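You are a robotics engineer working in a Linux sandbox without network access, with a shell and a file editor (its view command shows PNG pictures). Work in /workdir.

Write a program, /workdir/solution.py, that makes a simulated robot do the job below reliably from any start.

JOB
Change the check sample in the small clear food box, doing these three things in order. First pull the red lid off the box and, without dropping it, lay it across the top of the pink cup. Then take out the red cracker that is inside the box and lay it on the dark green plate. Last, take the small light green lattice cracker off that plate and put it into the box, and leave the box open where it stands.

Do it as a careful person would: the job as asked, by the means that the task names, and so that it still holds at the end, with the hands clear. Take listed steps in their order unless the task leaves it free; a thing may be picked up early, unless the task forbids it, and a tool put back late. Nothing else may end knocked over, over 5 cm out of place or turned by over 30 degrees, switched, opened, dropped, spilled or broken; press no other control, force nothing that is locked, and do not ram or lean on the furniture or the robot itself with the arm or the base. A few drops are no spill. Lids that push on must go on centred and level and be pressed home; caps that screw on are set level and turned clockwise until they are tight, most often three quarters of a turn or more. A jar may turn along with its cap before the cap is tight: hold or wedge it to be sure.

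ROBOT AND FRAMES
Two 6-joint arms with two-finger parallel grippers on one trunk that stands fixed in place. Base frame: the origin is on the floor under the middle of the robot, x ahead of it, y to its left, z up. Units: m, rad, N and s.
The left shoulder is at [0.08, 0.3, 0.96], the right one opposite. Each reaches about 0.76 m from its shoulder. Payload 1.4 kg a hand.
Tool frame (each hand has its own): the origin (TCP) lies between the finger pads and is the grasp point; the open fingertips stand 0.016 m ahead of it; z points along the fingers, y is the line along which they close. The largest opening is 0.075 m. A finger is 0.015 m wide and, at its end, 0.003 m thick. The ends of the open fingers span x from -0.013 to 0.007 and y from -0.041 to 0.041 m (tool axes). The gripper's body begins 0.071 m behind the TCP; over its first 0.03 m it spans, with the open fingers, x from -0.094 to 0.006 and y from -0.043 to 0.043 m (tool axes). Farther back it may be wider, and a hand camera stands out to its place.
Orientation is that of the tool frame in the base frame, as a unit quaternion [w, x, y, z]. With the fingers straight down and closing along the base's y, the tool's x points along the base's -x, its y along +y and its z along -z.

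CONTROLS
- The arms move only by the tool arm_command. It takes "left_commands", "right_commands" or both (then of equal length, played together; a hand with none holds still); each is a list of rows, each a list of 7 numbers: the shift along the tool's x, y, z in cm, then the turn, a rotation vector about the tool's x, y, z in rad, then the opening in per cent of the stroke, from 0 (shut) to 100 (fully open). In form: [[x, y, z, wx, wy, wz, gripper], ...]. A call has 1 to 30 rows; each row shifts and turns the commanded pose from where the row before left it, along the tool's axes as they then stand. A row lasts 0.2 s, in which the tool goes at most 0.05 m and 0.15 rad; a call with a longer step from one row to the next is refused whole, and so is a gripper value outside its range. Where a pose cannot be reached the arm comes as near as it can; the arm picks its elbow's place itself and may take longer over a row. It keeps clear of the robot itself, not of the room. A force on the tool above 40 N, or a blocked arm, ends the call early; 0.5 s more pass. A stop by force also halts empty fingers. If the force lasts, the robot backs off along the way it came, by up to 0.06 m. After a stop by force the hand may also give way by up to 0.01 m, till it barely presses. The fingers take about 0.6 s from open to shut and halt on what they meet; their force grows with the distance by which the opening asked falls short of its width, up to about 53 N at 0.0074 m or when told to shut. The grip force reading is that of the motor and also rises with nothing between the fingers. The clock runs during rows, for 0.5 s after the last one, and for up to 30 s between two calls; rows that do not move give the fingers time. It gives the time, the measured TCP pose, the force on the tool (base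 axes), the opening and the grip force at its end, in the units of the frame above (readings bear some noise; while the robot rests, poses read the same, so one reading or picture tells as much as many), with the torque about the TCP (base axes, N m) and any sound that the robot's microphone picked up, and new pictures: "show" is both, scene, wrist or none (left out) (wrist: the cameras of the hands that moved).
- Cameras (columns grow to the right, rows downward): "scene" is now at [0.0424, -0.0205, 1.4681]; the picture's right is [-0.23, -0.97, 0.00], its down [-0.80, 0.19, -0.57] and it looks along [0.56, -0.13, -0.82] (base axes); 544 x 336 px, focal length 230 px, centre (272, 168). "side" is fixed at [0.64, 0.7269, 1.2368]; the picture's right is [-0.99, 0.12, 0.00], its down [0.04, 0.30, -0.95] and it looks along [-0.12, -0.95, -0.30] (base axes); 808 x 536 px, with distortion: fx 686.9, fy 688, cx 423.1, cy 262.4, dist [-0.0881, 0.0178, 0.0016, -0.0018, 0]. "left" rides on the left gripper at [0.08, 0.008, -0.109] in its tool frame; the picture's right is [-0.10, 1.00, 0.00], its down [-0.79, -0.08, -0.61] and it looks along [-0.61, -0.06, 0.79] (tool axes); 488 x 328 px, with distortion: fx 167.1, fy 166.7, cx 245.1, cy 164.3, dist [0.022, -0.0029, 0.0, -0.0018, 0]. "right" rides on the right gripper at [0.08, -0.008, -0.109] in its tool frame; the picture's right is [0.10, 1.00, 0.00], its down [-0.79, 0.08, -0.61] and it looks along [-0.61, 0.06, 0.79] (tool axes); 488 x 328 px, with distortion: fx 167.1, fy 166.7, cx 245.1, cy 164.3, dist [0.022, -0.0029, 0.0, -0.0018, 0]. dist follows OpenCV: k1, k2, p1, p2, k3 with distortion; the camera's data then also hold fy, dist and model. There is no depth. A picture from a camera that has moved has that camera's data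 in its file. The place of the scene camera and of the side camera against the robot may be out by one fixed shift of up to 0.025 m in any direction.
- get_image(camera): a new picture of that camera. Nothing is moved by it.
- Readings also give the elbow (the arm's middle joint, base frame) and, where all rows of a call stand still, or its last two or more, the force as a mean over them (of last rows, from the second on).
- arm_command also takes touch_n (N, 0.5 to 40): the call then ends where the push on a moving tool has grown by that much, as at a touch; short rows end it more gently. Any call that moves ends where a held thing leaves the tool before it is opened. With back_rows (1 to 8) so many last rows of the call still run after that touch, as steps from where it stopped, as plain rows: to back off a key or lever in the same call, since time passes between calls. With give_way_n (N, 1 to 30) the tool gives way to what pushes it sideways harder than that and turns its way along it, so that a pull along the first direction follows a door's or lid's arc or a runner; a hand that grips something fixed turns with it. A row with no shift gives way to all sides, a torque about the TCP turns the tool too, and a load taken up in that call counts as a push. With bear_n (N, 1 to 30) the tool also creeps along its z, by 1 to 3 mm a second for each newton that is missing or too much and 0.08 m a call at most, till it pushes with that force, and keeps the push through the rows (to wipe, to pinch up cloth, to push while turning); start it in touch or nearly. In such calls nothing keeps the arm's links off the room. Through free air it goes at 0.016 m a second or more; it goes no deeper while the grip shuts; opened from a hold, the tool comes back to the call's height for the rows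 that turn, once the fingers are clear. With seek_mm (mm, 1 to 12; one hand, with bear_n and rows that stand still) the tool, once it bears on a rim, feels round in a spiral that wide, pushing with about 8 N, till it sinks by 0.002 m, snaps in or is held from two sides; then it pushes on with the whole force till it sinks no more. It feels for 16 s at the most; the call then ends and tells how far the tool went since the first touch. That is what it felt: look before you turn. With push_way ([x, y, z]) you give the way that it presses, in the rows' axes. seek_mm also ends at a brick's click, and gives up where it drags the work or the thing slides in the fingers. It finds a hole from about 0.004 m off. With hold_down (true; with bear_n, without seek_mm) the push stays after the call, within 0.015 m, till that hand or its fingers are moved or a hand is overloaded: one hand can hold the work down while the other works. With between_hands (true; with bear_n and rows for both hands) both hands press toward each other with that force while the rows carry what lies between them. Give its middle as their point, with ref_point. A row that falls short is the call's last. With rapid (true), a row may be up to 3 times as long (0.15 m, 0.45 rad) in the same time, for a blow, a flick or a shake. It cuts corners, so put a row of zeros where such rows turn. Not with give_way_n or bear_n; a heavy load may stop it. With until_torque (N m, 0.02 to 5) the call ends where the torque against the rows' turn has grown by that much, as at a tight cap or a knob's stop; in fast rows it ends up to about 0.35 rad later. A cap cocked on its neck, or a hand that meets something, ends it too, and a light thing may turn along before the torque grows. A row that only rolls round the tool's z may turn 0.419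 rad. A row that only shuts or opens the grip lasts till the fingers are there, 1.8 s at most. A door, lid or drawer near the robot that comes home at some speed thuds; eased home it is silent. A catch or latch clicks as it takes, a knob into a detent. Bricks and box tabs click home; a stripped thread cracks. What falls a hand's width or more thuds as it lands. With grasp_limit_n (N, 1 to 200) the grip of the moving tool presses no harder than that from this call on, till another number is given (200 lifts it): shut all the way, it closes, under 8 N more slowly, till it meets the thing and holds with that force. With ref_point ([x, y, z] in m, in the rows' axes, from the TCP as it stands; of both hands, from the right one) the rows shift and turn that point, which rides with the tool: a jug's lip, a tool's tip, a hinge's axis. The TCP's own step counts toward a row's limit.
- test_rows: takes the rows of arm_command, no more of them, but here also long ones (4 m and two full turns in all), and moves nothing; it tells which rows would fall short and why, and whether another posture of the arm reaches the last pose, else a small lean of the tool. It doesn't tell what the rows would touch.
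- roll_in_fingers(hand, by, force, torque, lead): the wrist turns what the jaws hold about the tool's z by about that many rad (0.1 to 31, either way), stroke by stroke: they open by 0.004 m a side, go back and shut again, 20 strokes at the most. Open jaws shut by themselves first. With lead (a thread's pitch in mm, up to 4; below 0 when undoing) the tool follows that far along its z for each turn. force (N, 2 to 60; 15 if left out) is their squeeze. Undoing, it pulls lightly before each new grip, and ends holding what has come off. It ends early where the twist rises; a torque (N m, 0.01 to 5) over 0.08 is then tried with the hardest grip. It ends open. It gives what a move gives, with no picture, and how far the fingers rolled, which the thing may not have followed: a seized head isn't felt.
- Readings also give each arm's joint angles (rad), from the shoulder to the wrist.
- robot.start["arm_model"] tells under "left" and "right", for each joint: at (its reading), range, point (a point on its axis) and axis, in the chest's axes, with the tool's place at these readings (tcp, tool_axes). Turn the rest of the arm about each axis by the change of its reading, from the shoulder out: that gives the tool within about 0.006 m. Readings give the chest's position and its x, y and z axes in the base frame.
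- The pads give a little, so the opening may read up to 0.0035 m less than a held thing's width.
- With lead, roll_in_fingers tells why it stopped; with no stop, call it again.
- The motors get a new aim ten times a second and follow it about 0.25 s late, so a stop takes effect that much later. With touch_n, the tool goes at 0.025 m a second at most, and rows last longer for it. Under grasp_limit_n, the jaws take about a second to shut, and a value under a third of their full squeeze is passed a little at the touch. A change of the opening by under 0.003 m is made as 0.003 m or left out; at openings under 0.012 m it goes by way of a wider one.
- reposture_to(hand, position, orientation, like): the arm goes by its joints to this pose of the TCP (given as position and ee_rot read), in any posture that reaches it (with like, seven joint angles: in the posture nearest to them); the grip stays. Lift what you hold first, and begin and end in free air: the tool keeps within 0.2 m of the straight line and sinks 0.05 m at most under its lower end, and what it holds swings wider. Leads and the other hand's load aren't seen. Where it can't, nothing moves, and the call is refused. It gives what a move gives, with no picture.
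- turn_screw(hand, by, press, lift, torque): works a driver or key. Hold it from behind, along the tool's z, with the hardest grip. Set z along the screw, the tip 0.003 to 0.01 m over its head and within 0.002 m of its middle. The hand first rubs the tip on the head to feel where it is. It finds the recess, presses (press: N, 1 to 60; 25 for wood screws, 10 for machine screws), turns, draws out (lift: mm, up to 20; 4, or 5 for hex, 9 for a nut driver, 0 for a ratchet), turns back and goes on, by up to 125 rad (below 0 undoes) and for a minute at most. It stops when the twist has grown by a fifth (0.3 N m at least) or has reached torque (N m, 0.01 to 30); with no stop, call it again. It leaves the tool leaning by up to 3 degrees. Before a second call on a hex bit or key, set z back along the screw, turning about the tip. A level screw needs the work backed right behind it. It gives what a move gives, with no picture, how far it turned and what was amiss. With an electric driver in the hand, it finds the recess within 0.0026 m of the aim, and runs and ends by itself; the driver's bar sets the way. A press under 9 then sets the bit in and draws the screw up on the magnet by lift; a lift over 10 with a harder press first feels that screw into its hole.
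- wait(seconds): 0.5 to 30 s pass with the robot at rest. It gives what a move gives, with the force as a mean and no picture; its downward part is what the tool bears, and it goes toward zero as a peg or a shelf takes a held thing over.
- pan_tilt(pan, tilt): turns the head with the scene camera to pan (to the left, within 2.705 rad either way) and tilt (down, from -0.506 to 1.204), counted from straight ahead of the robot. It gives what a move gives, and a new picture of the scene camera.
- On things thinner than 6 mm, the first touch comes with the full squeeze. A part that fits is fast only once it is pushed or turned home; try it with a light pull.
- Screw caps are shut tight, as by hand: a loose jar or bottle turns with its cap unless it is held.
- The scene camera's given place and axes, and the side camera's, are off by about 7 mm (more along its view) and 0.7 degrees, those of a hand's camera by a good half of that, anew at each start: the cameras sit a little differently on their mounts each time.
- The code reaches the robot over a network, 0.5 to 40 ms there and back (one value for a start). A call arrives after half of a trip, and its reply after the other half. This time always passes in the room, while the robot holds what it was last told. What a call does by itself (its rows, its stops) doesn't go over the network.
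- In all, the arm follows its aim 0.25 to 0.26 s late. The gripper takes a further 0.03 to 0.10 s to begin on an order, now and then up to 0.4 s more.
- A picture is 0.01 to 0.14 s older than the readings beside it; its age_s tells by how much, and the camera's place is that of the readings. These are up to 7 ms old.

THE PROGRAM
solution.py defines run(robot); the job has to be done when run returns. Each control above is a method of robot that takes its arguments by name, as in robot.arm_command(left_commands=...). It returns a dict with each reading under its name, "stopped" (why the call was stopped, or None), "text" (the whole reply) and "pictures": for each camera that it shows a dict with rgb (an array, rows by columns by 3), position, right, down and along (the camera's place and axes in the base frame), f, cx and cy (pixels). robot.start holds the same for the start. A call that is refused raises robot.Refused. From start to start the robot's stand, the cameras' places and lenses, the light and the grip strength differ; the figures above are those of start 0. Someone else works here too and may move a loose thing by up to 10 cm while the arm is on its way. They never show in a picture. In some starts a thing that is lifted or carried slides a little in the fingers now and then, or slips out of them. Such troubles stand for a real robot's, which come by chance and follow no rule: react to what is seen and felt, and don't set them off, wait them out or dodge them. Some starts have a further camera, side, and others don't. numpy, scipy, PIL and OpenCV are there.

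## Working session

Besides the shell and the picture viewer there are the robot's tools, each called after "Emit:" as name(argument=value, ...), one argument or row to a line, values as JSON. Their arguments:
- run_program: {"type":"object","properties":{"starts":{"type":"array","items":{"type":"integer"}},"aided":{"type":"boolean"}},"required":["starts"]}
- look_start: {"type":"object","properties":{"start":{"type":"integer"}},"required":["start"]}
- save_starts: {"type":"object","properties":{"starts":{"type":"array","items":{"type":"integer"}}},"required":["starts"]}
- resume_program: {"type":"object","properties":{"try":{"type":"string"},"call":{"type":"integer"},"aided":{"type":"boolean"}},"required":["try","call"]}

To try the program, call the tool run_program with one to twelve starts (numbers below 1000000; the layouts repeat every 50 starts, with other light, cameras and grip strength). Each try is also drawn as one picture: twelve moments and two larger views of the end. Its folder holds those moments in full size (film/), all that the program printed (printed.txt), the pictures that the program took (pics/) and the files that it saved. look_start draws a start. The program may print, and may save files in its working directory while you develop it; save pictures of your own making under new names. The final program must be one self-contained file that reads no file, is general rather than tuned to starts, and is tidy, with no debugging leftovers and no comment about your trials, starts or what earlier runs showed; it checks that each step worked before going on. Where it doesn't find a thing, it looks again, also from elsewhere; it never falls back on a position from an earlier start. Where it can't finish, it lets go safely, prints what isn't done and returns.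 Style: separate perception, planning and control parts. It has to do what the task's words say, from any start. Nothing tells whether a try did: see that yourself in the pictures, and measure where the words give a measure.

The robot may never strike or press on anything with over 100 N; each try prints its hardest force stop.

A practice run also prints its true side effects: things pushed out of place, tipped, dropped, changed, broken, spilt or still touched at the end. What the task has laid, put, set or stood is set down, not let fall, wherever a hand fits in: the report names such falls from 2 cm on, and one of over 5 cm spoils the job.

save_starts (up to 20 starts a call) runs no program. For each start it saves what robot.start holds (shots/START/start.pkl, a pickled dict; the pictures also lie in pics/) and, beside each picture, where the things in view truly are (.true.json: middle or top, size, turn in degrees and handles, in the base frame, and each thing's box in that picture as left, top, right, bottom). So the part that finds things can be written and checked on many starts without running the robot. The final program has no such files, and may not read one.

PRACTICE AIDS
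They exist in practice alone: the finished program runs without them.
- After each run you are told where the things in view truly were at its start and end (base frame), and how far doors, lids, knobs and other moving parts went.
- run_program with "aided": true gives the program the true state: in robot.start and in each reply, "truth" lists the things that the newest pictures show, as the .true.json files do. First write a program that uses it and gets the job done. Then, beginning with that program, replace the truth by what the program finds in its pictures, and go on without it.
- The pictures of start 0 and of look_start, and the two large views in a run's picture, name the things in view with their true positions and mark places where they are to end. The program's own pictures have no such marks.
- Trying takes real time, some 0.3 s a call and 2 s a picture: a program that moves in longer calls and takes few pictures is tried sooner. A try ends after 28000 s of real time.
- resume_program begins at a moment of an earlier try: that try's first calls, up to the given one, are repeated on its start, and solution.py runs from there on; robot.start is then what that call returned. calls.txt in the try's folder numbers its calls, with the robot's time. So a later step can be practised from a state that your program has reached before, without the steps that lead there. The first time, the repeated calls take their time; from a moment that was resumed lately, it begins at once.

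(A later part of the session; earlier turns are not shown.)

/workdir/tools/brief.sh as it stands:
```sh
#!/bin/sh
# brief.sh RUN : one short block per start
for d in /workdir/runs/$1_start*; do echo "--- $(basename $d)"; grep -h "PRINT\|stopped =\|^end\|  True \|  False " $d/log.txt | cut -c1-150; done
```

Emit:
run_program(
  starts=[100,101,102,103,104,105,106,107,108,109,110,111],
)

```text
start 100: the program ran to its end; ended at 244 s after 189 calls; force stops 0; side effects: none; picture: runs/055_start100/film.png
truly, at the start (base frame, m): food box middle [0.5, 0.03, 0.83], turned 0.0 degrees; cracker middle [0.5, 0.03, 0.812], turned -90.0 degrees; side plate middle [0.51, -0.18, 0.81], turned -90.0 degrees; cracker middle [0.51, -0.18, 0.814], turned -90.0 degrees; marker pen middle [0.63, -0.351, 0.808], turned -90.0 degrees; lid middle [0.5, 0.03, 0.859], turned 0.0 degrees; marker cap middle [0.682, -0.351, 0.809], turned -90.0 degrees; top left chest drawer middle [0.554, 0.194, 0.644], slid to 0.0 (shut 0.0, open 0.343); top right chest drawer middle [0.554, -0.194, 0.644], slid to 0.0 (shut 0.0, open 0.343); dial middle [0.71, -0.3, 0.848], turned to 0.0 degrees (shut 0.0, open 355.0); kitchen timer middle [0.71, -0.3, 0.817], turned -90.0 degrees; plastic cup middle [0.66, -0.05, 0.85], turned -90.0 degrees; tumbler middle [0.78, 0.33, 0.846], turned -90.0 degrees; dish cloth middle [0.582, 0.638, 0.801], its own corners [[0.478, 0.747, 0.801], [0.472, 0.54, 0.801], [0.681, 0.533, 0.801], [0.686, 0.74, 0.802]], 100% lying open
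truly, at the end (base frame, m): food box middle [0.494, 0.018, 0.83], turned -15.0 degrees; cracker middle [0.484, -0.154, 0.814], turned -104.0 degrees; side plate middle [0.51, -0.18, 0.81], turned -90.0 degrees; cracker middle [0.503, 0.023, 0.812], turned -91.0 degrees; marker pen middle [0.63, -0.351, 0.808], turned -90.0 degrees; marker cap middle [0.682, -0.351, 0.809], turned -90.0 degrees; dial middle [0.71, -0.3, 0.848], turned to 0.0 degrees (shut 0.0, open 355.0); kitchen timer middle [0.71, -0.3, 0.817], turned -90.0 degrees; top left chest drawer middle [0.554, 0.194, 0.644], slid to 0.0 (shut 0.0, open 0.343); lid middle [0.665, -0.051, 0.898], turned 0.0 degrees; top right chest drawer middle [0.554, -0.194, 0.644], slid to 0.0 (shut 0.0, open 0.343); plastic cup middle [0.66, -0.05, 0.85], turned -90.0 degrees
truly, parts that move: top left chest drawer slides from 0 (shut) to 343 (open) mm: 0 at the start, 0 to 0 on the way, 0 at the end; top right chest drawer slides from 0 (shut) to 343 (open) mm: 0 at the start, 0 to 0 on the way, 0 at the end; dial turns from 0 (shut) to 355 (open) degrees: 0 at the start, 0 to 0 on the way, 0 at the end; middle left chest drawer slides from 0 (shut) to 343 (open) mm: 0 at the start, 0 to 0 on the way, 0 at the end; middle right chest drawer slides from 0 (shut) to 343 (open) mm: 0 at the start, 0 to 0 on the way, 0 at the end

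start 101: the program ran to its end; ended at 198 s after 155 calls; force stops 0; side effects: none; picture: runs/055_start101/film.png
truly, at the start (base frame, m): food box middle [0.45, 0.13, 0.83], turned 0.0 degrees; cracker middle [0.45, 0.13, 0.812], turned -90.0 degrees; side plate middle [0.46, -0.08, 0.81], turned -90.0 degrees; cracker middle [0.46, -0.08, 0.814], turned -90.0 degrees; lid middle [0.45, 0.13, 0.859], turned 0.0 degrees; marker pen middle [0.58, -0.251, 0.808], turned -90.0 degrees; marker cap middle [0.632, -0.251, 0.809], turned -90.0 degrees; top left chest drawer middle [0.504, 0.294, 0.644], slid to 0.0 (shut 0.0, open 0.343); dial middle [0.66, -0.2, 0.848], turned to 0.0 degrees (shut 0.0, open 355.0); kitchen timer middle [0.66, -0.2, 0.817], turned -90.0 degrees; plastic cup middle [0.61, 0.05, 0.85], turned -90.0 degrees; top right chest drawer middle [0.504, -0.094, 0.644], slid to 0.0 (shut 0.0, open 0.343); tumbler middle [0.73, 0.43, 0.846], turned -90.0 degrees
truly, at the end (base frame, m): food box middle [0.46, 0.13, 0.83], turned -4.0 degrees; cracker middle [0.484, -0.128, 0.814], turned -78.0 degrees; side plate middle [0.46, -0.08, 0.81], turned -90.0 degrees; cracker middle [0.464, 0.131, 0.812], turned -112.0 degrees; marker pen middle [0.58, -0.251, 0.808], turned -90.0 degrees; marker cap middle [0.632, -0.251, 0.809], turned -90.0 degrees; dial middle [0.66, -0.2, 0.848], turned to 0.0 degrees (shut 0.0, open 355.0); kitchen timer middle [0.66, -0.2, 0.817], turned -90.0 degrees; lid middle [0.611, 0.049, 0.898], turned -9.0 degrees; top left chest drawer middle [0.504, 0.294, 0.644], slid to 0.0 (shut 0.0, open 0.343); plastic cup middle [0.61, 0.05, 0.85], turned -90.0 degrees; tumbler middle [0.73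, 0.43, 0.846], turned -90.0 degrees
truly, parts that move: top left chest drawer slides from 0 (shut) to 343 (open) mm: 0 at the start, 0 to 0 on the way, 0 at the end; dial turns from 0 (shut) to 355 (open) degrees: 0 at the start, 0 to 0 on the way, 0 at the end; top right chest drawer slides from 0 (shut) to 343 (open) mm: 0 at the start, 0 to 0 on the way, 0 at the end; middle left chest drawer slides from 0 (shut) to 343 (open) mm: 0 at the start, 0 to 0 on the way, 0 at the end; middle right chest drawer slides from 0 (shut) to 343 (open) mm: 0 at the start, 0 to 0 on the way, 0 at the end

start 102: the program ran to its end; ended at 264 s after 209 calls; force stops 0; side effects: none; picture: runs/055_start102/film.png
truly, at the start (base frame, m): food box middle [0.5, 0.08, 0.83], turned 0.0 degrees; cracker middle [0.5, 0.08, 0.812], turned -90.0 degrees; side plate middle [0.51, -0.13, 0.81], turned -90.0 degrees; cracker middle [0.51, -0.13, 0.814], turned -90.0 degrees; marker pen middle [0.63, -0.301, 0.808], turned -90.0 degrees; lid middle [0.5, 0.08, 0.859], turned 0.0 degrees; top left chest drawer middle [0.554, 0.244, 0.644], slid to 0.0 (shut 0.0, open 0.343); marker cap middle [0.682, -0.301, 0.809], turned -90.0 degrees; dial middle [0.71, -0.25, 0.848], turned to 0.0 degrees (shut 0.0, open 355.0); kitchen timer middle [0.71, -0.25, 0.817], turned -90.0 degrees; top right chest drawer middle [0.554, -0.144, 0.644], slid to 0.0 (shut 0.0, open 0.343); tumbler middle [0.78, 0.38, 0.846], turned -90.0 degrees; plastic cup middle [0.66, 0.0, 0.85], turned -90.0 degrees; dish cloth middle [0.582, 0.688, 0.801], its own corners [[0.478, 0.797, 0.801], [0.472, 0.59, 0.801], [0.681, 0.583, 0.801], [0.686, 0.79, 0.802]], 100% lying open
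truly, at the end (base frame, m): food box middle [0.491, 0.072, 0.83], turned -7.0 degrees; cracker middle [0.474, -0.109, 0.814], turned -77.0 degrees; side plate middle [0.51, -0.13, 0.81], turned -90.0 degrees; cracker middle [0.496, 0.08, 0.812], turned -120.0 degrees; marker pen middle [0.63, -0.301, 0.808], turned -90.0 degrees; marker cap middle [0.682, -0.301, 0.809], turned -90.0 degrees; dial middle [0.71, -0.25, 0.848], turned to 0.0 degrees (shut 0.0, open 355.0); kitchen timer middle [0.71, -0.25, 0.817], turned -90.0 degrees; top left chest drawer middle [0.554, 0.244, 0.644], slid to 0.0 (shut 0.0, open 0.343); lid middle [0.661, -0.001, 0.898], turned -4.0 degrees
truly, parts that move: top left chest drawer slides from 0 (shut) to 343 (open) mm: 0 at the start, 0 to 0 on the way, 0 at the end; dial turns from 0 (shut) to 355 (open) degrees: 0 at the start, 0 to 0 on the way, 0 at the end; top right chest drawer slides from 0 (shut) to 343 (open) mm: 0 at the start, 0 to 0 on the way, 0 at the end; middle left chest drawer slides from 0 (shut) to 343 (open) mm: 0 at the start, 0 to 0 on the way, 0 at the end; middle right chest drawer slides from 0 (shut) to 343 (open) mm: 0 at the start, 0 to 0 on the way, 0 at the end
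Trying again: the red cracker has slipped from the fingers.

start 103: the program ran to its end; ended at 219 s after 172 calls; force stops 0; side effects: none; picture: runs/055_start103/film.png
truly, at the start (base frame, m): food box middle [0.4, 0.08, 0.83], turned 0.0 degrees; cracker middle [0.4, 0.08, 0.812], turned -90.0 degrees; side plate middle [0.41, -0.13, 0.81], turned -90.0 degrees; cracker middle [0.41, -0.13, 0.814], turned -90.0 degrees; marker pen middle [0.53, -0.301, 0.808], turned -90.0 degrees; marker cap middle [0.582, -0.301, 0.809], turned -90.0 degrees; dial middle [0.61, -0.25, 0.848], turned to 0.0 degrees (shut 0.0, open 355.0); lid middle [0.4, 0.08, 0.859], turned 0.0 degrees; kitchen timer middle [0.61, -0.25, 0.817], turned -90.0 degrees; top left chest drawer middle [0.454, 0.244, 0.644], slid to 0.0 (shut 0.0, open 0.343); top right chest drawer middle [0.454, -0.144, 0.644], slid to 0.0 (shut 0.0, open 0.343); tumbler middle [0.68, 0.38, 0.846], turned -90.0 degrees; plastic cup middle [0.56, 0.0, 0.85], turned -90.0 degrees; dish cloth middle [0.482, 0.688, 0.801], its own corners [[0.378, 0.797, 0.801], [0.372, 0.59, 0.801], [0.581, 0.583, 0.801], [0.586, 0.79, 0.802]], 100% lying open
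truly, at the end (base frame, m): food box middle [0.424, 0.08, 0.83], turned -5.0 degrees; cracker middle [0.39, -0.088, 0.814], turned -104.0 degrees; side plate middle [0.41, -0.13, 0.81], turned -90.0 degrees; cracker middle [0.427, 0.084, 0.812], turned -79.0 degrees; marker pen middle [0.53, -0.301, 0.808], turned -90.0 degrees; marker cap middle [0.582, -0.301, 0.809], turned -90.0 degrees; dial middle [0.61, -0.25, 0.848], turned to 0.0 degrees (shut 0.0, open 355.0); kitchen timer middle [0.61, -0.25, 0.817], turned -90.0 degrees; tumbler middle [0.68, 0.38, 0.846], turned -90.0 degrees; lid middle [0.561, -0.001, 0.898], turned -14.0 degrees; top left chest drawer middle [0.454, 0.244, 0.644], slid to 0.0 (shut 0.0, open 0.343); plastic cup middle [0.56, 0.0, 0.85], turned -90.0 degrees; top right chest drawer middle [0.454, -0.144, 0.644], slid to 0.0 (shut 0.0, open 0.343); dish cloth middle [0.482, 0.688, 0.801], its own corners [[0.378, 0.797, 0.801], [0.372, 0.59, 0.801], [0.581, 0.583, 0.801], [0.586, 0.79, 0.802]], 100% lying open
truly, parts that move: dial turns from 0 (shut) to 355 (open) degrees: 0 at the start, 0 to 0 on the way, 0 at the end; top left chest drawer slides from 0 (shut) to 343 (open) mm: 0 at the start, 0 to 0 on the way, 0 at the end; top right chest drawer slides from 0 (shut) to 343 (open) mm: 0 at the start, 0 to 0 on the way, 0 at the end; middle left chest drawer slides from 0 (shut) to 343 (open) mm: 0 at the start, 0 to 0 on the way, 0 at the end; middle right chest drawer slides from 0 (shut) to 343 (open) mm: 0 at the start, 0 to 0 on the way, 0 at the end

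start 104: the program ran to its end; ended at 196 s after 155 calls; force stops 0; side effects: none; picture: runs/055_start104/film.png
truly, at the start (base frame, m): food box middle [0.45, 0.03, 0.83], turned 0.0 degrees; cracker middle [0.45, 0.03, 0.812], turned -90.0 degrees; side plate middle [0.46, -0.18, 0.81], turned -90.0 degrees; cracker middle [0.46, -0.18, 0.814], turned -90.0 degrees; marker pen middle [0.58, -0.351, 0.808], turned -90.0 degrees; marker cap middle [0.632, -0.351, 0.809], turned -90.0 degrees; dial middle [0.66, -0.3, 0.848], turned to 0.0 degrees (shut 0.0, open 355.0); kitchen timer middle [0.66, -0.3, 0.817], turned -90.0 degrees; lid middle [0.45, 0.03, 0.859], turned 0.0 degrees; top right chest drawer middle [0.504, -0.194, 0.644], slid to 0.0 (shut 0.0, open 0.343); top left chest drawer middle [0.504, 0.194, 0.644], slid to 0.0 (shut 0.0, open 0.343); plastic cup middle [0.61, -0.05, 0.85], turned -90.0 degrees; tumbler middle [0.73, 0.33, 0.846], turned -90.0 degrees; dish cloth middle [0.532, 0.638, 0.801], its own corners [[0.428, 0.747, 0.801], [0.422, 0.54, 0.801], [0.631, 0.533, 0.801], [0.636, 0.74, 0.802]], 100% lying open
truly, at the end (base frame, m): food box middle [0.438, 0.025, 0.83], turned -13.0 degrees; cracker middle [0.439, -0.14, 0.814], turned -104.0 degrees; side plate middle [0.46, -0.18, 0.81], turned -90.0 degrees; cracker middle [0.439, 0.03, 0.812], turned -89.0 degrees; marker pen middle [0.58, -0.351, 0.808], turned -90.0 degrees; marker cap middle [0.632, -0.351, 0.809], turned -90.0 degrees; dial middle [0.66, -0.3, 0.848], turned to 0.0 degrees (shut 0.0, open 355.0); kitchen timer middle [0.66, -0.3, 0.817], turned -90.0 degrees; lid middle [0.614, -0.05, 0.898], turned 0.0 degrees; plastic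 cup middle [0.61, -0.05, 0.85], turned -90.0 degrees; tumbler middle [0.73, 0.33, 0.846], turned -90.0 degrees; top left chest drawer middle [0.504, 0.194, 0.644], slid to 0.0 (shut 0.0, open 0.343); top right chest drawer middle [0.504, -0.194, 0.644], slid to 0.0 (shut 0.0, open 0.343); dish cloth middle [0.532, 0.638, 0.801], its own corners [[0.428, 0.747, 0.801], [0.422, 0.54, 0.801], [0.631, 0.533, 0.801], [0.636, 0.74, 0.802]], 100% lying open
truly, parts that move: dial turns from 0 (shut) to 355 (open) degrees: 0 at the start, 0 to 0 on the way, 0 at the end; top right chest drawer slides from 0 (shut) to 343 (open) mm: 0 at the start, 0 to 0 on the way, 0 at the end; top left chest drawer slides from 0 (shut) to 343 (open) mm: 0 at the start, 0 to 0 on the way, 0 at the end; middle left chest drawer slides from 0 (shut) to 343 (open) mm: 0 at the start, 0 to 0 on the way, 0 at the end; middle right chest drawer slides from 0 (shut) to 343 (open) mm: 0 at the start, 0 to 0 on the way, 0 at the end

start 105: the program ran to its end; ended at 215 s after 169 calls; force stops 0; side effects: none; picture: runs/055_start105/film.png
truly, at the start (base frame, m): food box middle [0.45, 0.08, 0.83], turned 0.0 degrees; cracker middle [0.45, 0.08, 0.812], turned -90.0 degrees; side plate middle [0.46, -0.13, 0.81], turned -90.0 degrees; cracker middle [0.46, -0.13, 0.814], turned -90.0 degrees; marker pen middle [0.58, -0.301, 0.808], turned -90.0 degrees; lid middle [0.45, 0.08, 0.859], turned 0.0 degrees; marker cap middle [0.632, -0.301, 0.809], turned -90.0 degrees; dial middle [0.66, -0.25, 0.848], turned to 0.0 degrees (shut 0.0, open 355.0); top left chest drawer middle [0.504, 0.244, 0.644], slid to 0.0 (shut 0.0, open 0.343); kitchen timer middle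 [0.66, -0.25, 0.817], turned -90.0 degrees; top right chest drawer middle [0.504, -0.144, 0.644], slid to 0.0 (shut 0.0, open 0.343); tumbler middle [0.73, 0.38, 0.846], turned -90.0 degrees; plastic cup middle [0.61, 0.0, 0.85], turned -90.0 degrees; dish cloth middle [0.532, 0.688, 0.801], its own corners [[0.428, 0.797, 0.801], [0.422, 0.59, 0.801], [0.631, 0.583, 0.801], [0.636, 0.79, 0.802]], 100% lying open
truly, at the end (base frame, m): food box middle [0.447, 0.077, 0.83], turned -10.0 degrees; cracker middle [0.437, -0.093, 0.814], turned -107.0 degrees; side plate middle [0.46, -0.13, 0.81], turned -90.0 degrees; cracker middle [0.45, 0.078, 0.812], turned -79.0 degrees; marker pen middle [0.58, -0.301, 0.808], turned -90.0 degrees; marker cap middle [0.632, -0.301, 0.809], turned -90.0 degrees; dial middle [0.66, -0.25, 0.848], turned to 0.0 degrees (shut 0.0, open 355.0); kitchen timer middle [0.66, -0.25, 0.817], turned -90.0 degrees; top left chest drawer middle [0.504, 0.244, 0.644], slid to 0.0 (shut 0.0, open 0.343); lid middle [0.613, 0.0, 0.898], turned -5.0 degrees; tumbler middle [0.73, 0.38, 0.846], turned -90.0 degrees; plastic cup middle [0.61, 0.0, 0.85], turned -90.0 degrees; top right chest drawer middle [0.504, -0.144, 0.644], slid to 0.0 (shut 0.0, open 0.343)
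truly, parts that move: dial turns from 0 (shut) to 355 (open) degrees: 0 at the start, 0 to 0 on the way, 0 at the end; top left chest drawer slides from 0 (shut) to 343 (open) mm: 0 at the start, 0 to 0 on the way, 0 at the end; top right chest drawer slides from 0 (shut) to 343 (open) mm: 0 at the start, 0 to 0 on the way, 0 at the end; middle left chest drawer slides from 0 (shut) to 343 (open) mm: 0 at the start, 0 to 0 on the way, 0 at the end; middle right chest drawer slides from 0 (shut) to 343 (open) mm: 0 at the start, 0 to 0 on the way, 0 at the end

start 106: the program ran to its end; ended at 197 s after 152 calls; force stops 0; side effects: none; picture: runs/055_start106/film.png
truly, at the start (base frame, m): food box middle [0.5, 0.03, 0.83], turned 0.0 degrees; cracker middle [0.5, 0.03, 0.812], turned -90.0 degrees; side plate middle [0.51, -0.18, 0.81], turned -90.0 degrees; cracker middle [0.51, -0.18, 0.814], turned -90.0 degrees; marker pen middle [0.63, -0.351, 0.808], turned -90.0 degrees; lid middle [0.5, 0.03, 0.859], turned 0.0 degrees; marker cap middle [0.682, -0.351, 0.809], turned -90.0 degrees; top right chest drawer middle [0.554, -0.194, 0.644], slid to 0.0 (shut 0.0, open 0.343); top left chest drawer middle [0.554, 0.194, 0.644], slid to 0.0 (shut 0.0, open 0.343); dial middle [0.71, -0.3, 0.848], turned to 0.0 degrees (shut 0.0, open 355.0); kitchen timer middle [0.71, -0.3, 0.817], turned -90.0 degrees; plastic cup middle [0.66, -0.05, 0.85], turned -90.0 degrees; tumbler middle [0.78, 0.33, 0.846], turned -90.0 degrees; dish cloth middle [0.582, 0.638, 0.801], its own corners [[0.478, 0.747, 0.801], [0.472, 0.54, 0.801], [0.681, 0.533, 0.801], [0.686, 0.74, 0.802]], 100% lying open
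truly, at the end (base frame, m): food box middle [0.499, 0.024, 0.83], turned -15.0 degrees; cracker middle [0.47, -0.16, 0.814], turned -107.0 degrees; side plate middle [0.51, -0.18, 0.81], turned -90.0 degrees; cracker middle [0.505, 0.023, 0.812], turned -87.0 degrees; marker pen middle [0.63, -0.351, 0.808], turned -90.0 degrees; marker cap middle [0.682, -0.351, 0.809], turned -90.0 degrees; dial middle [0.71, -0.3, 0.848], turned to 0.0 degrees (shut 0.0, open 355.0); kitchen timer middle [0.71, -0.3, 0.817], turned -90.0 degrees; lid middle [0.662, -0.051, 0.898], turned -5.0 degrees; plastic cup middle [0.66, -0.05, 0.85], turned -90.0 degrees; top left chest drawer middle [0.554, 0.194, 0.644], slid to 0.0 (shut 0.0, open 0.343); top right chest drawer middle [0.554, -0.194, 0.644], slid to 0.0 (shut 0.0, open 0.343); dish cloth middle [0.582, 0.638, 0.801], its own corners [[0.478, 0.747, 0.801], [0.472, 0.54, 0.801], [0.681, 0.533, 0.801], [0.686, 0.74, 0.802]], 100% lying open
truly, parts that move: top right chest drawer slides from 0 (shut) to 343 (open) mm: 0 at the start, 0 to 0 on the way, 0 at the end; top left chest drawer slides from 0 (shut) to 343 (open) mm: 0 at the start, 0 to 0 on the way, 0 at the end; dial turns from 0 (shut) to 355 (open) degrees: 0 at the start, 0 to 0 on the way, 0 at the end; middle left chest drawer slides from 0 (shut) to 343 (open) mm: 0 at the start, 0 to 0 on the way, 0 at the end; middle right chest drawer slides from 0 (shut) to 343 (open) mm: 0 at the start, 0 to 0 on the way, 0 at the end

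start 107: the program ran to its end; ended at 214 s after 164 calls; force stops 0; side effects: none; picture: runs/055_start107/film.png
truly, at the start (base frame, m): food box middle [0.45, 0.13, 0.83], turned 0.0 degrees; cracker middle [0.45, 0.13, 0.812], turned -90.0 degrees; side plate middle [0.46, -0.08, 0.81], turned -90.0 degrees; cracker middle [0.46, -0.08, 0.814], turned -90.0 degrees; lid middle [0.45, 0.13, 0.859], turned 0.0 degrees; marker pen middle [0.58, -0.251, 0.808], turned -90.0 degrees; marker cap middle [0.632, -0.251, 0.809], turned -90.0 degrees; top left chest drawer middle [0.504, 0.294, 0.644], slid to 0.0 (shut 0.0, open 0.343); dial middle [0.66, -0.2, 0.848], turned to 0.0 degrees (shut 0.0, open 355.0); kitchen timer middle [0.66, -0.2, 0.817], turned -90.0 degrees; plastic cup middle [0.61, 0.05, 0.85], turned -90.0 degrees; top right chest drawer middle [0.504, -0.094, 0.644], slid to 0.0 (shut 0.0, open 0.343); tumbler middle [0.73, 0.43, 0.846], turned -90.0 degrees
truly, at the end (base frame, m): food box middle [0.445, 0.127, 0.83], turned -8.0 degrees; cracker middle [0.42, -0.061, 0.814], turned -76.0 degrees; side plate middle [0.46, -0.08, 0.81], turned -90.0 degrees; cracker middle [0.446, 0.129, 0.812], turned -114.0 degrees; marker pen middle [0.58, -0.251, 0.808], turned -90.0 degrees; marker cap middle [0.632, -0.251, 0.809], turned -90.0 degrees; dial middle [0.66, -0.2, 0.848], turned to 0.0 degrees (shut 0.0, open 355.0); kitchen timer middle [0.66, -0.2, 0.817], turned -90.0 degrees; lid middle [0.612, 0.049, 0.898], turned -4.0 degrees; top left chest drawer middle [0.504, 0.294, 0.644], slid to 0.0 (shut 0.0, open 0.343); plastic cup middle [0.61, 0.05, 0.85], turned -90.0 degrees; tumbler middle [0.73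, 0.43, 0.846], turned -90.0 degrees
truly, parts that move: top left chest drawer slides from 0 (shut) to 343 (open) mm: 0 at the start, 0 to 0 on the way, 0 at the end; dial turns from 0 (shut) to 355 (open) degrees: 0 at the start, 0 to 0 on the way, 0 at the end; top right chest drawer slides from 0 (shut) to 343 (open) mm: 0 at the start, 0 to 0 on the way, 0 at the end; middle left chest drawer slides from 0 (shut) to 343 (open) mm: 0 at the start, 0 to 0 on the way, 0 at the end; middle right chest drawer slides from 0 (shut) to 343 (open) mm: 0 at the start, 0 to 0 on the way, 0 at the end

start 108: the program ran to its end; ended at 250 s after 183 calls; force stops 0; side effects: none; picture: runs/055_start108/film.png
truly, at the start (base frame, m): food box middle [0.5, 0.08, 0.83], turned 0.0 degrees; cracker middle [0.5, 0.08, 0.812], turned -90.0 degrees; side plate middle [0.51, -0.13, 0.81], turned -90.0 degrees; cracker middle [0.51, -0.13, 0.814], turned -90.0 degrees; marker pen middle [0.63, -0.301, 0.808], turned -90.0 degrees; lid middle [0.5, 0.08, 0.859], turned 0.0 degrees; top left chest drawer middle [0.554, 0.244, 0.644], slid to 0.0 (shut 0.0, open 0.343); marker cap middle [0.682, -0.301, 0.809], turned -90.0 degrees; dial middle [0.71, -0.25, 0.848], turned to 0.0 degrees (shut 0.0, open 355.0); kitchen timer middle [0.71, -0.25, 0.817], turned -90.0 degrees; top right chest drawer middle [0.554, -0.144, 0.644], slid to 0.0 (shut 0.0, open 0.343); tumbler middle [0.78, 0.38, 0.846], turned -90.0 degrees; plastic cup middle [0.66, 0.0, 0.85], turned -90.0 degrees; dish cloth middle [0.582, 0.688, 0.801], its own corners [[0.478, 0.797, 0.801], [0.472, 0.59, 0.801], [0.681, 0.583, 0.801], [0.686, 0.79, 0.802]], 100% lying open
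truly, at the end (base frame, m): food box middle [0.486, 0.081, 0.83], turned -14.0 degrees; cracker middle [0.492, -0.095, 0.814], turned -54.0 degrees; side plate middle [0.51, -0.13, 0.81], turned -90.0 degrees; cracker middle [0.49, 0.085, 0.812], turned -95.0 degrees; marker pen middle [0.63, -0.301, 0.808], turned -90.0 degrees; marker cap middle [0.682, -0.301, 0.809], turned -90.0 degrees; dial middle [0.71, -0.25, 0.848], turned to 0.0 degrees (shut 0.0, open 355.0); kitchen timer middle [0.71, -0.25, 0.817], turned -90.0 degrees; top left chest drawer middle [0.554, 0.244, 0.644], slid to 0.0 (shut 0.0, open 0.343)
truly, parts that move: top left chest drawer slides from 0 (shut) to 343 (open) mm: 0 at the start, 0 to 0 on the way, 0 at the end; dial turns from 0 (shut) to 355 (open) degrees: 0 at the start, 0 to 0 on the way, 0 at the end; top right chest drawer slides from 0 (shut) to 343 (open) mm: 0 at the start, 0 to 0 on the way, 0 at the end; middle left chest drawer slides from 0 (shut) to 343 (open) mm: 0 at the start, 0 to 0 on the way, 0 at the end; middle right chest drawer slides from 0 (shut) to 343 (open) mm: 0 at the start, 0 to 0 on the way, 0 at the end

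start 109: the program ran to its end; ended at 195 s after 151 calls; force stops 0; side effects: none; picture: runs/055_start109/film.png
truly, at the start (base frame, m): food box middle [0.4, 0.08, 0.83], turned 0.0 degrees; cracker middle [0.4, 0.08, 0.812], turned -90.0 degrees; side plate middle [0.41, -0.13, 0.81], turned -90.0 degrees; cracker middle [0.41, -0.13, 0.814], turned -90.0 degrees; marker pen middle [0.53, -0.301, 0.808], turned -90.0 degrees; marker cap middle [0.582, -0.301, 0.809], turned -90.0 degrees; lid middle [0.4, 0.08, 0.859], turned 0.0 degrees; dial middle [0.61, -0.25, 0.848], turned to 0.0 degrees (shut 0.0, open 355.0); kitchen timer middle [0.61, -0.25, 0.817], turned -90.0 degrees; top left chest drawer middle [0.454, 0.244, 0.644], slid to 0.0 (shut 0.0, open 0.343); top right chest drawer middle [0.454, -0.144, 0.644], slid to 0.0 (shut 0.0, open 0.343); tumbler middle [0.68, 0.38, 0.846], turned -90.0 degrees; plastic cup middle [0.56, 0.0, 0.85], turned -90.0 degrees; dish cloth middle [0.482, 0.688, 0.801], its own corners [[0.378, 0.797, 0.801], [0.372, 0.59, 0.801], [0.581, 0.583, 0.801], [0.586, 0.79, 0.802]], 100% lying open
truly, at the end (base frame, m): food box middle [0.412, 0.082, 0.83], turned -3.0 degrees; cracker middle [0.384, -0.092, 0.814], turned -104.0 degrees; side plate middle [0.41, -0.13, 0.81], turned -90.0 degrees; cracker middle [0.415, 0.086, 0.812], turned -81.0 degrees; marker pen middle [0.53, -0.301, 0.808], turned -90.0 degrees; marker cap middle [0.582, -0.301, 0.809], turned -90.0 degrees; dial middle [0.61, -0.25, 0.848], turned to 0.0 degrees (shut 0.0, open 355.0); kitchen timer middle [0.61, -0.25, 0.817], turned -90.0 degrees; tumbler middle [0.68, 0.38, 0.846], turned -90.0 degrees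; lid middle [0.562, 0.0, 0.898], turned -4.0 degrees; top left chest drawer middle [0.454, 0.244, 0.644], slid to 0.0 (shut 0.0, open 0.343); plastic cup middle [0.56, 0.0, 0.85], turned -90.0 degrees; top right chest drawer middle [0.454, -0.144, 0.644], slid to 0.0 (shut 0.0, open 0.343); dish cloth middle [0.482, 0.688, 0.801], its own corners [[0.378, 0.797, 0.801], [0.372, 0.59, 0.801], [0.581, 0.583, 0.801], [0.586, 0.79, 0.802]], 100% lying open
truly, parts that move: dial turns from 0 (shut) to 355 (open) degrees: 0 at the start, 0 to 0 on the way, 0 at the end; top left chest drawer slides from 0 (shut) to 343 (open) mm: 0 at the start, 0 to 0 on the way, 0 at the end; top right chest drawer slides from 0 (shut) to 343 (open) mm: 0 at the start, 0 to 0 on the way, 0 at the end; middle left chest drawer slides from 0 (shut) to 343 (open) mm: 0 at the start, 0 to 0 on the way, 0 at the end; middle right chest drawer slides from 0 (shut) to 343 (open) mm: 0 at the start, 0 to 0 on the way, 0 at the end

start 110: the program ran to its end; ended at 216 s after 170 calls; force stops 0; side effects: none; picture: runs/055_start110/film.png
truly, at the start (base frame, m): food box middle [0.45, 0.03, 0.83], turned 0.0 degrees; cracker middle [0.45, 0.03, 0.812], turned -90.0 degrees; side plate middle [0.46, -0.18, 0.81], turned -90.0 degrees; cracker middle [0.46, -0.18, 0.814], turned -90.0 degrees; marker pen middle [0.58, -0.351, 0.808], turned -90.0 degrees; dial middle [0.66, -0.3, 0.848], turned to 0.0 degrees (shut 0.0, open 355.0); kitchen timer middle [0.66, -0.3, 0.817], turned -90.0 degrees; lid middle [0.45, 0.03, 0.859], turned 0.0 degrees; top left chest drawer middle [0.504, 0.194, 0.644], slid to 0.0 (shut 0.0, open 0.343); top right chest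 drawer middle [0.504, -0.194, 0.644], slid to 0.0 (shut 0.0, open 0.343); plastic cup middle [0.61, -0.05, 0.85], turned -90.0 degrees; tumbler middle [0.73, 0.33, 0.846], turned -90.0 degrees; dish cloth middle [0.532, 0.638, 0.801], its own corners [[0.428, 0.747, 0.801], [0.422, 0.54, 0.801], [0.631, 0.533, 0.801], [0.636, 0.74, 0.802]], 100% lying open
truly, at the end (base frame, m): food box middle [0.428, 0.02, 0.83], turned -12.0 degrees; cracker middle [0.42, -0.163, 0.814], turned -106.0 degrees; side plate middle [0.46, -0.18, 0.81], turned -90.0 degrees; cracker middle [0.431, 0.027, 0.812], turned -83.0 degrees; marker pen middle [0.58, -0.351, 0.808], turned -90.0 degrees; dial middle [0.66, -0.3, 0.848], turned to 0.0 degrees (shut 0.0, open 355.0); marker cap middle [0.632, -0.351, 0.809], turned -90.0 degrees; kitchen timer middle [0.66, -0.3, 0.817], turned -90.0 degrees; lid middle [0.609, -0.051, 0.898], turned -9.0 degrees; plastic cup middle [0.61, -0.05, 0.85], turned -90.0 degrees; top right chest drawer middle [0.504, -0.194, 0.644], slid to 0.0 (shut 0.0, open 0.343); dish cloth middle [0.532, 0.638, 0.801], its own corners [[0.428, 0.747, 0.801], [0.422, 0.54, 0.801], [0.631, 0.533, 0.801], [0.636, 0.74, 0.802]], 100% lying open; tumbler middle [0.73, 0.33, 0.846], turned -90.0 degrees; top left chest drawer middle [0.504, 0.194, 0.644], slid to 0.0 (shut 0.0, open 0.343)
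truly, parts that move: dial turns from 0 (shut) to 355 (open) degrees: 0 at the start, 0 to 0 on the way, 0 at the end; top left chest drawer slides from 0 (shut) to 343 (open) mm: 0 at the start, 0 to 0 on the way, 0 at the end; top right chest drawer slides from 0 (shut) to 343 (open) mm: 0 at the start, 0 to 0 on the way, 0 at the end; middle left chest drawer slides from 0 (shut) to 343 (open) mm: 0 at the start, 0 to 0 on the way, 0 at the end; middle right chest drawer slides from 0 (shut) to 343 (open) mm: 0 at the start, 0 to 0 on the way, 0 at the end

start 111: the program ran to its end; ended at 220 s after 171 calls; force stops 0; side effects: none; picture: runs/055_start111/film.png
truly, at the start (base frame, m): food box middle [0.45, 0.08, 0.83], turned 0.0 degrees; cracker middle [0.45, 0.08, 0.812], turned -90.0 degrees; side plate middle [0.46, -0.13, 0.81], turned -90.0 degrees; cracker middle [0.46, -0.13, 0.814], turned -90.0 degrees; marker pen middle [0.58, -0.301, 0.808], turned -90.0 degrees; lid middle [0.45, 0.08, 0.859], turned 0.0 degrees; marker cap middle [0.632, -0.301, 0.809], turned -90.0 degrees; dial middle [0.66, -0.25, 0.848], turned to 0.0 degrees (shut 0.0, open 355.0); top left chest drawer middle [0.504, 0.244, 0.644], slid to 0.0 (shut 0.0, open 0.343); kitchen timer middle [0.66, -0.25, 0.817], turned -90.0 degrees; top right chest drawer middle [0.504, -0.144, 0.644], slid to 0.0 (shut 0.0, open 0.343); tumbler middle [0.73, 0.38, 0.846], turned -90.0 degrees; plastic cup middle [0.61, 0.0, 0.85], turned -90.0 degrees; dish cloth middle [0.532, 0.688, 0.801], its own corners [[0.428, 0.797, 0.801], [0.422, 0.59, 0.801], [0.631, 0.583, 0.801], [0.636, 0.79, 0.802]], 100% lying open
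truly, at the end (base frame, m): food box middle [0.452, 0.07, 0.83], turned -4.0 degrees; cracker middle [0.433, -0.101, 0.814], turned -103.0 degrees; side plate middle [0.46, -0.13, 0.81], turned -90.0 degrees; cracker middle [0.455, 0.072, 0.812], turned -73.0 degrees; marker pen middle [0.58, -0.301, 0.808], turned -90.0 degrees; marker cap middle [0.632, -0.301, 0.809], turned -90.0 degrees; dial middle [0.66, -0.25, 0.848], turned to 0.0 degrees (shut 0.0, open 355.0); kitchen timer middle [0.66, -0.25, 0.817], turned -90.0 degrees; top left chest drawer middle [0.504, 0.244, 0.644], slid to 0.0 (shut 0.0, open 0.343); lid middle [0.613, 0.0, 0.898], turned -15.0 degrees; tumbler middle [0.73, 0.38, 0.846], turned -90.0 degrees; plastic cup middle [0.61, 0.0, 0.85], turned -90.0 degrees; top right chest drawer middle [0.504, -0.144, 0.644], slid to 0.0 (shut 0.0, open 0.343)
truly, parts that move: dial turns from 0 (shut) to 355 (open) degrees: 0 at the start, 0 to 0 on the way, 0 at the end; top left chest drawer slides from 0 (shut) to 343 (open) mm: 0 at the start, 0 to 0 on the way, 0 at the end; top right chest drawer slides from 0 (shut) to 343 (open) mm: 0 at the start, 0 to 0 on the way, 0 at the end; middle left chest drawer slides from 0 (shut) to 343 (open) mm: 0 at the start, 0 to 0 on the way, 0 at the end; middle right chest drawer slides from 0 (shut) to 343 (open) mm: 0 at the start, 0 to 0 on the way, 0 at the end
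```

```bash
cd /workdir; tools/brief.sh 055 | grep -v "^end"
```

```text
--- 055_start100
--- 055_start101
--- 055_start102
   stopped = stopped in row 3 (right hand): the arm was blocked; the commanded pose is now the measured one
   stopped = stopped in row 6 (left hand): the held thing left the tool; the commanded pose is now the measured one
PRINT Trying again: the red cracker has slipped from the fingers.
--- 055_start103
--- 055_start104
--- 055_start105
--- 055_start106
--- 055_start107
--- 055_start108
--- 055_start109
--- 055_start110
--- 055_start111
```

```bash
cd /workdir && sed -n '/== take_out_red/,/== put_in/p' runs/055_start102/log.txt | cut -c1-165 | sed 's/ plate \[[^]]*\]//'; echo; grep -B1 -A3 "== turn_to" runs/055_start108/log.txt | cut -c1-170
```

```text
== take_out_red call 111 t 131.5
[113] look l err [ 0.1 13.5 11.1] [2.6 3.2 1.3] seen blp box [497.7  79.  809.8] y-7.1 tip [464.6 108.8 986.1] 
[114] settle l n1 miss [1.  0.7 0.1] [-0.1 -0.2  0. ] q [0.37, 0.77, 1.05, 1.17, 1.21, -1.33]
[115] look l err [-5.2 16.6  7.4] [1.3 2.4 0.7] seen blp box [495.3  82.  809.8] y-7.8 tip [497.4 118.7 897.8] 
      spot red True [492.5  62.8 813.8] 
[116] settle l n1 miss [0.1 0.9 0.2] [-0.  -0.2  0.1] q [0.38, 0.81, 0.99, 1.2, 1.16, -1.32]
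[117] look l err [-5.5 18.1  7.4] [1.5 2.3 1. ] seen blp box [494.4  81.6 809.8] y-8.0 tip [498.3 108.3 899.3] 
      spot red True [492.2  62.6 813.8] 
[120] settle l n3 miss [0.9 0.  0.4] [-0.1 -0.5  0. ] q [0.39, 0.82, 1.04, 1.12, 1.16, -1.31]
[121] look l err [-4.9 17.8  5.7] [1.5 2.5 1.1] seen blp box [494.6  81.1 809.8] y-7.9 tip [498.7  97.4 879.4] 
      spot red True [492.6  61.5 813.8] 
[125] settle l n4 miss [-0.   0.6 -1.8] [ 0.1 -0.1 -0.1] q [0.44, 0.87, 1.13, 0.96, 1.17, -1.27]
[126] look l err [-3.1 16.8  4.8] [1.5 2.5 0.6] seen blp box [496.3  79.1 809.8] y-8.2 tip [496.5  76.1 832.4] 
      spot red True [494.   63.7 813.8] 
[128] settle l n2 miss [-0.6  1.6  0.5] [ 0.2 -0.1  0. ] q [0.44, 0.88, 1.17, 0.91, 1.17, -1.25]
[129] jaws l 0.0273
   stopped = stopped in row 6 (left hand): the held thing left the tool; the commanded pose is now the measured one
   ![130] stopped in row 6 (left hand): the held thing left the tool; the commanded pose is now the measured one
[133] settle l n1 miss [-0.2  0.1  0.3] [-0.2 -0.1  0.2] q [0.77, 0.75, 1.13, 0.73, 1.49, -0.18]
PRINT Trying again: the red cracker has slipped from the fingers.
[134] jaws l 0.0426
[136] settle l n1 miss [-2.6  0.6  2.2] [ 0.4 -0.  -0.1] q [0.38, 0.8, 0.98, 1.21, 1.16, -1.32]
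[137] look l err [-5.9 18.5  6.9] [1.3 2.3 0.8] seen blp box [493.8  80.9 809.8] y-8.4 tip [494.5 106.3 903.3] 
      spot red True [483.2  71.9 813.8] 
[138] settle l n1 miss [ 0.9 -1.2 -2.7] [-0.4  0.1 -0.2] q [0.38, 0.78, 1.05, 1.17, 1.15, -1.33]
[139] look l err [-6.6 18.8  6.1] [1.4 2.6 0.9] seen blp box [493.4  80.9 809.8] y-8.2 tip [488.7 107.2 895.6] 
      spot red True [482.4  71.6 813.8] 
[140] settle l n1 miss [1.5 0.4 0.1] [-0.1 -0.2  0.3] q [0.4, 0.77, 1.11, 1.09, 1.16, -1.31]
[141] look l err [-5.6 20.6  6. ] [1.5 2.5 1.2] seen blp box [493.   80.  809.8] y-8.0 tip [489.1 102.  880.9] 
      spot red True [482.2  71.3 813.8] 
[142] settle l n1 miss [0.5 0.4 0.3] [ 0.2 -0.2  0.3] q [0.45, 0.82, 1.21, 0.93, 1.17, -1.26]
[143] look l err [-3.8 22.3  6.6] [1.3 3.  1.5] seen bp box [492.6  80.6 809.8] y-7.2 tip [485.7  81.4 835.9] 
      spot red True [484.9  78.4 813.8] 
[150] settle l n7 miss [ 1.3 -0.7  3. ] [-0.1 -0.7  0.1] q [0.46, 0.84, 1.25, 0.86, 1.18, -1.26]
[151] jaws l 0.0285
[153] settle l n1 miss [2.1 0.1 2. ] [-0.2 -0.7  0.1] q [0.72, 0.86, 0.93, 0.88, 1.32, -0.56]
[154] look l err [-4.3 22.   2.3] [2.9 1.9 2.3] seen blp box [492.6  80.6 809.8] y-7.2 tip [457.  -61.1 898. ] 
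      spot green True [ 508.2 -123.2  815.8] 
[156] settle l n2 miss [ 0.3  0.  -0.5] [-0.2  0.1  0. ] q [0.76, 0.81, 1.08, 0.71, 1.44, -0.2]
[157] look l err [-2.6 22.2  0.3] [2.9 2.2 2. ] seen blp box [492.6  80.6 809.8] y-7.2 tip [450.6 -70.2 880.4] 
      spot green True [ 510.3 -124.3  815.8] 
[159] settle l n2 miss [-0.4 -1.6 -1.6] [ 0.1 -0.  -0.1] q [0.78, 0.97, 0.99, 0.64, 1.46, -0.19]
[161] settle l n2 miss [-1.3  0.4  0.9] [ 0.1  0.2 -0.1] q [0.78, 1.01, 0.95, 0.64, 1.46, -0.19]
[162] jaws l 0.0432
[164] look l err [-4.  20.2  1. ] [2.9 2.1 1.7] seen blp box [492.6  80.6 809.8] y-7.2 tip [440.8 -65.4 897.7] 
      spot red True [ 472.8 -100.8  817.5] 
== put_in_green call 164 t 203.9

[105] look r err [ 1.7 -5.5  1.6] [ 0.1 -1.8 -0.9] seen lp lid [668.1 -10.1 898.1] y-10.0 t0.4 tip [-178.4  -53.2  134.2] cup [669.3 -10.3] 
== turn_to_crackers call 105 t 116.6
== take_out_red call 109 t 130.0
[111] look l err [8.8 0.  3. ] [2.4 3.1 1.1] seen blp box [500.6  68.6 799.5] y-14.7 plate [ 514.  -135.2] tip [478.4  92.2 970.4] 
[112] settle l n1 miss [-2.4 -0.   0.7] [ 0.1  0.7 -0.2] q [0.37, 0.81, 0.99, 1.26, 1.2, -1.47]
```

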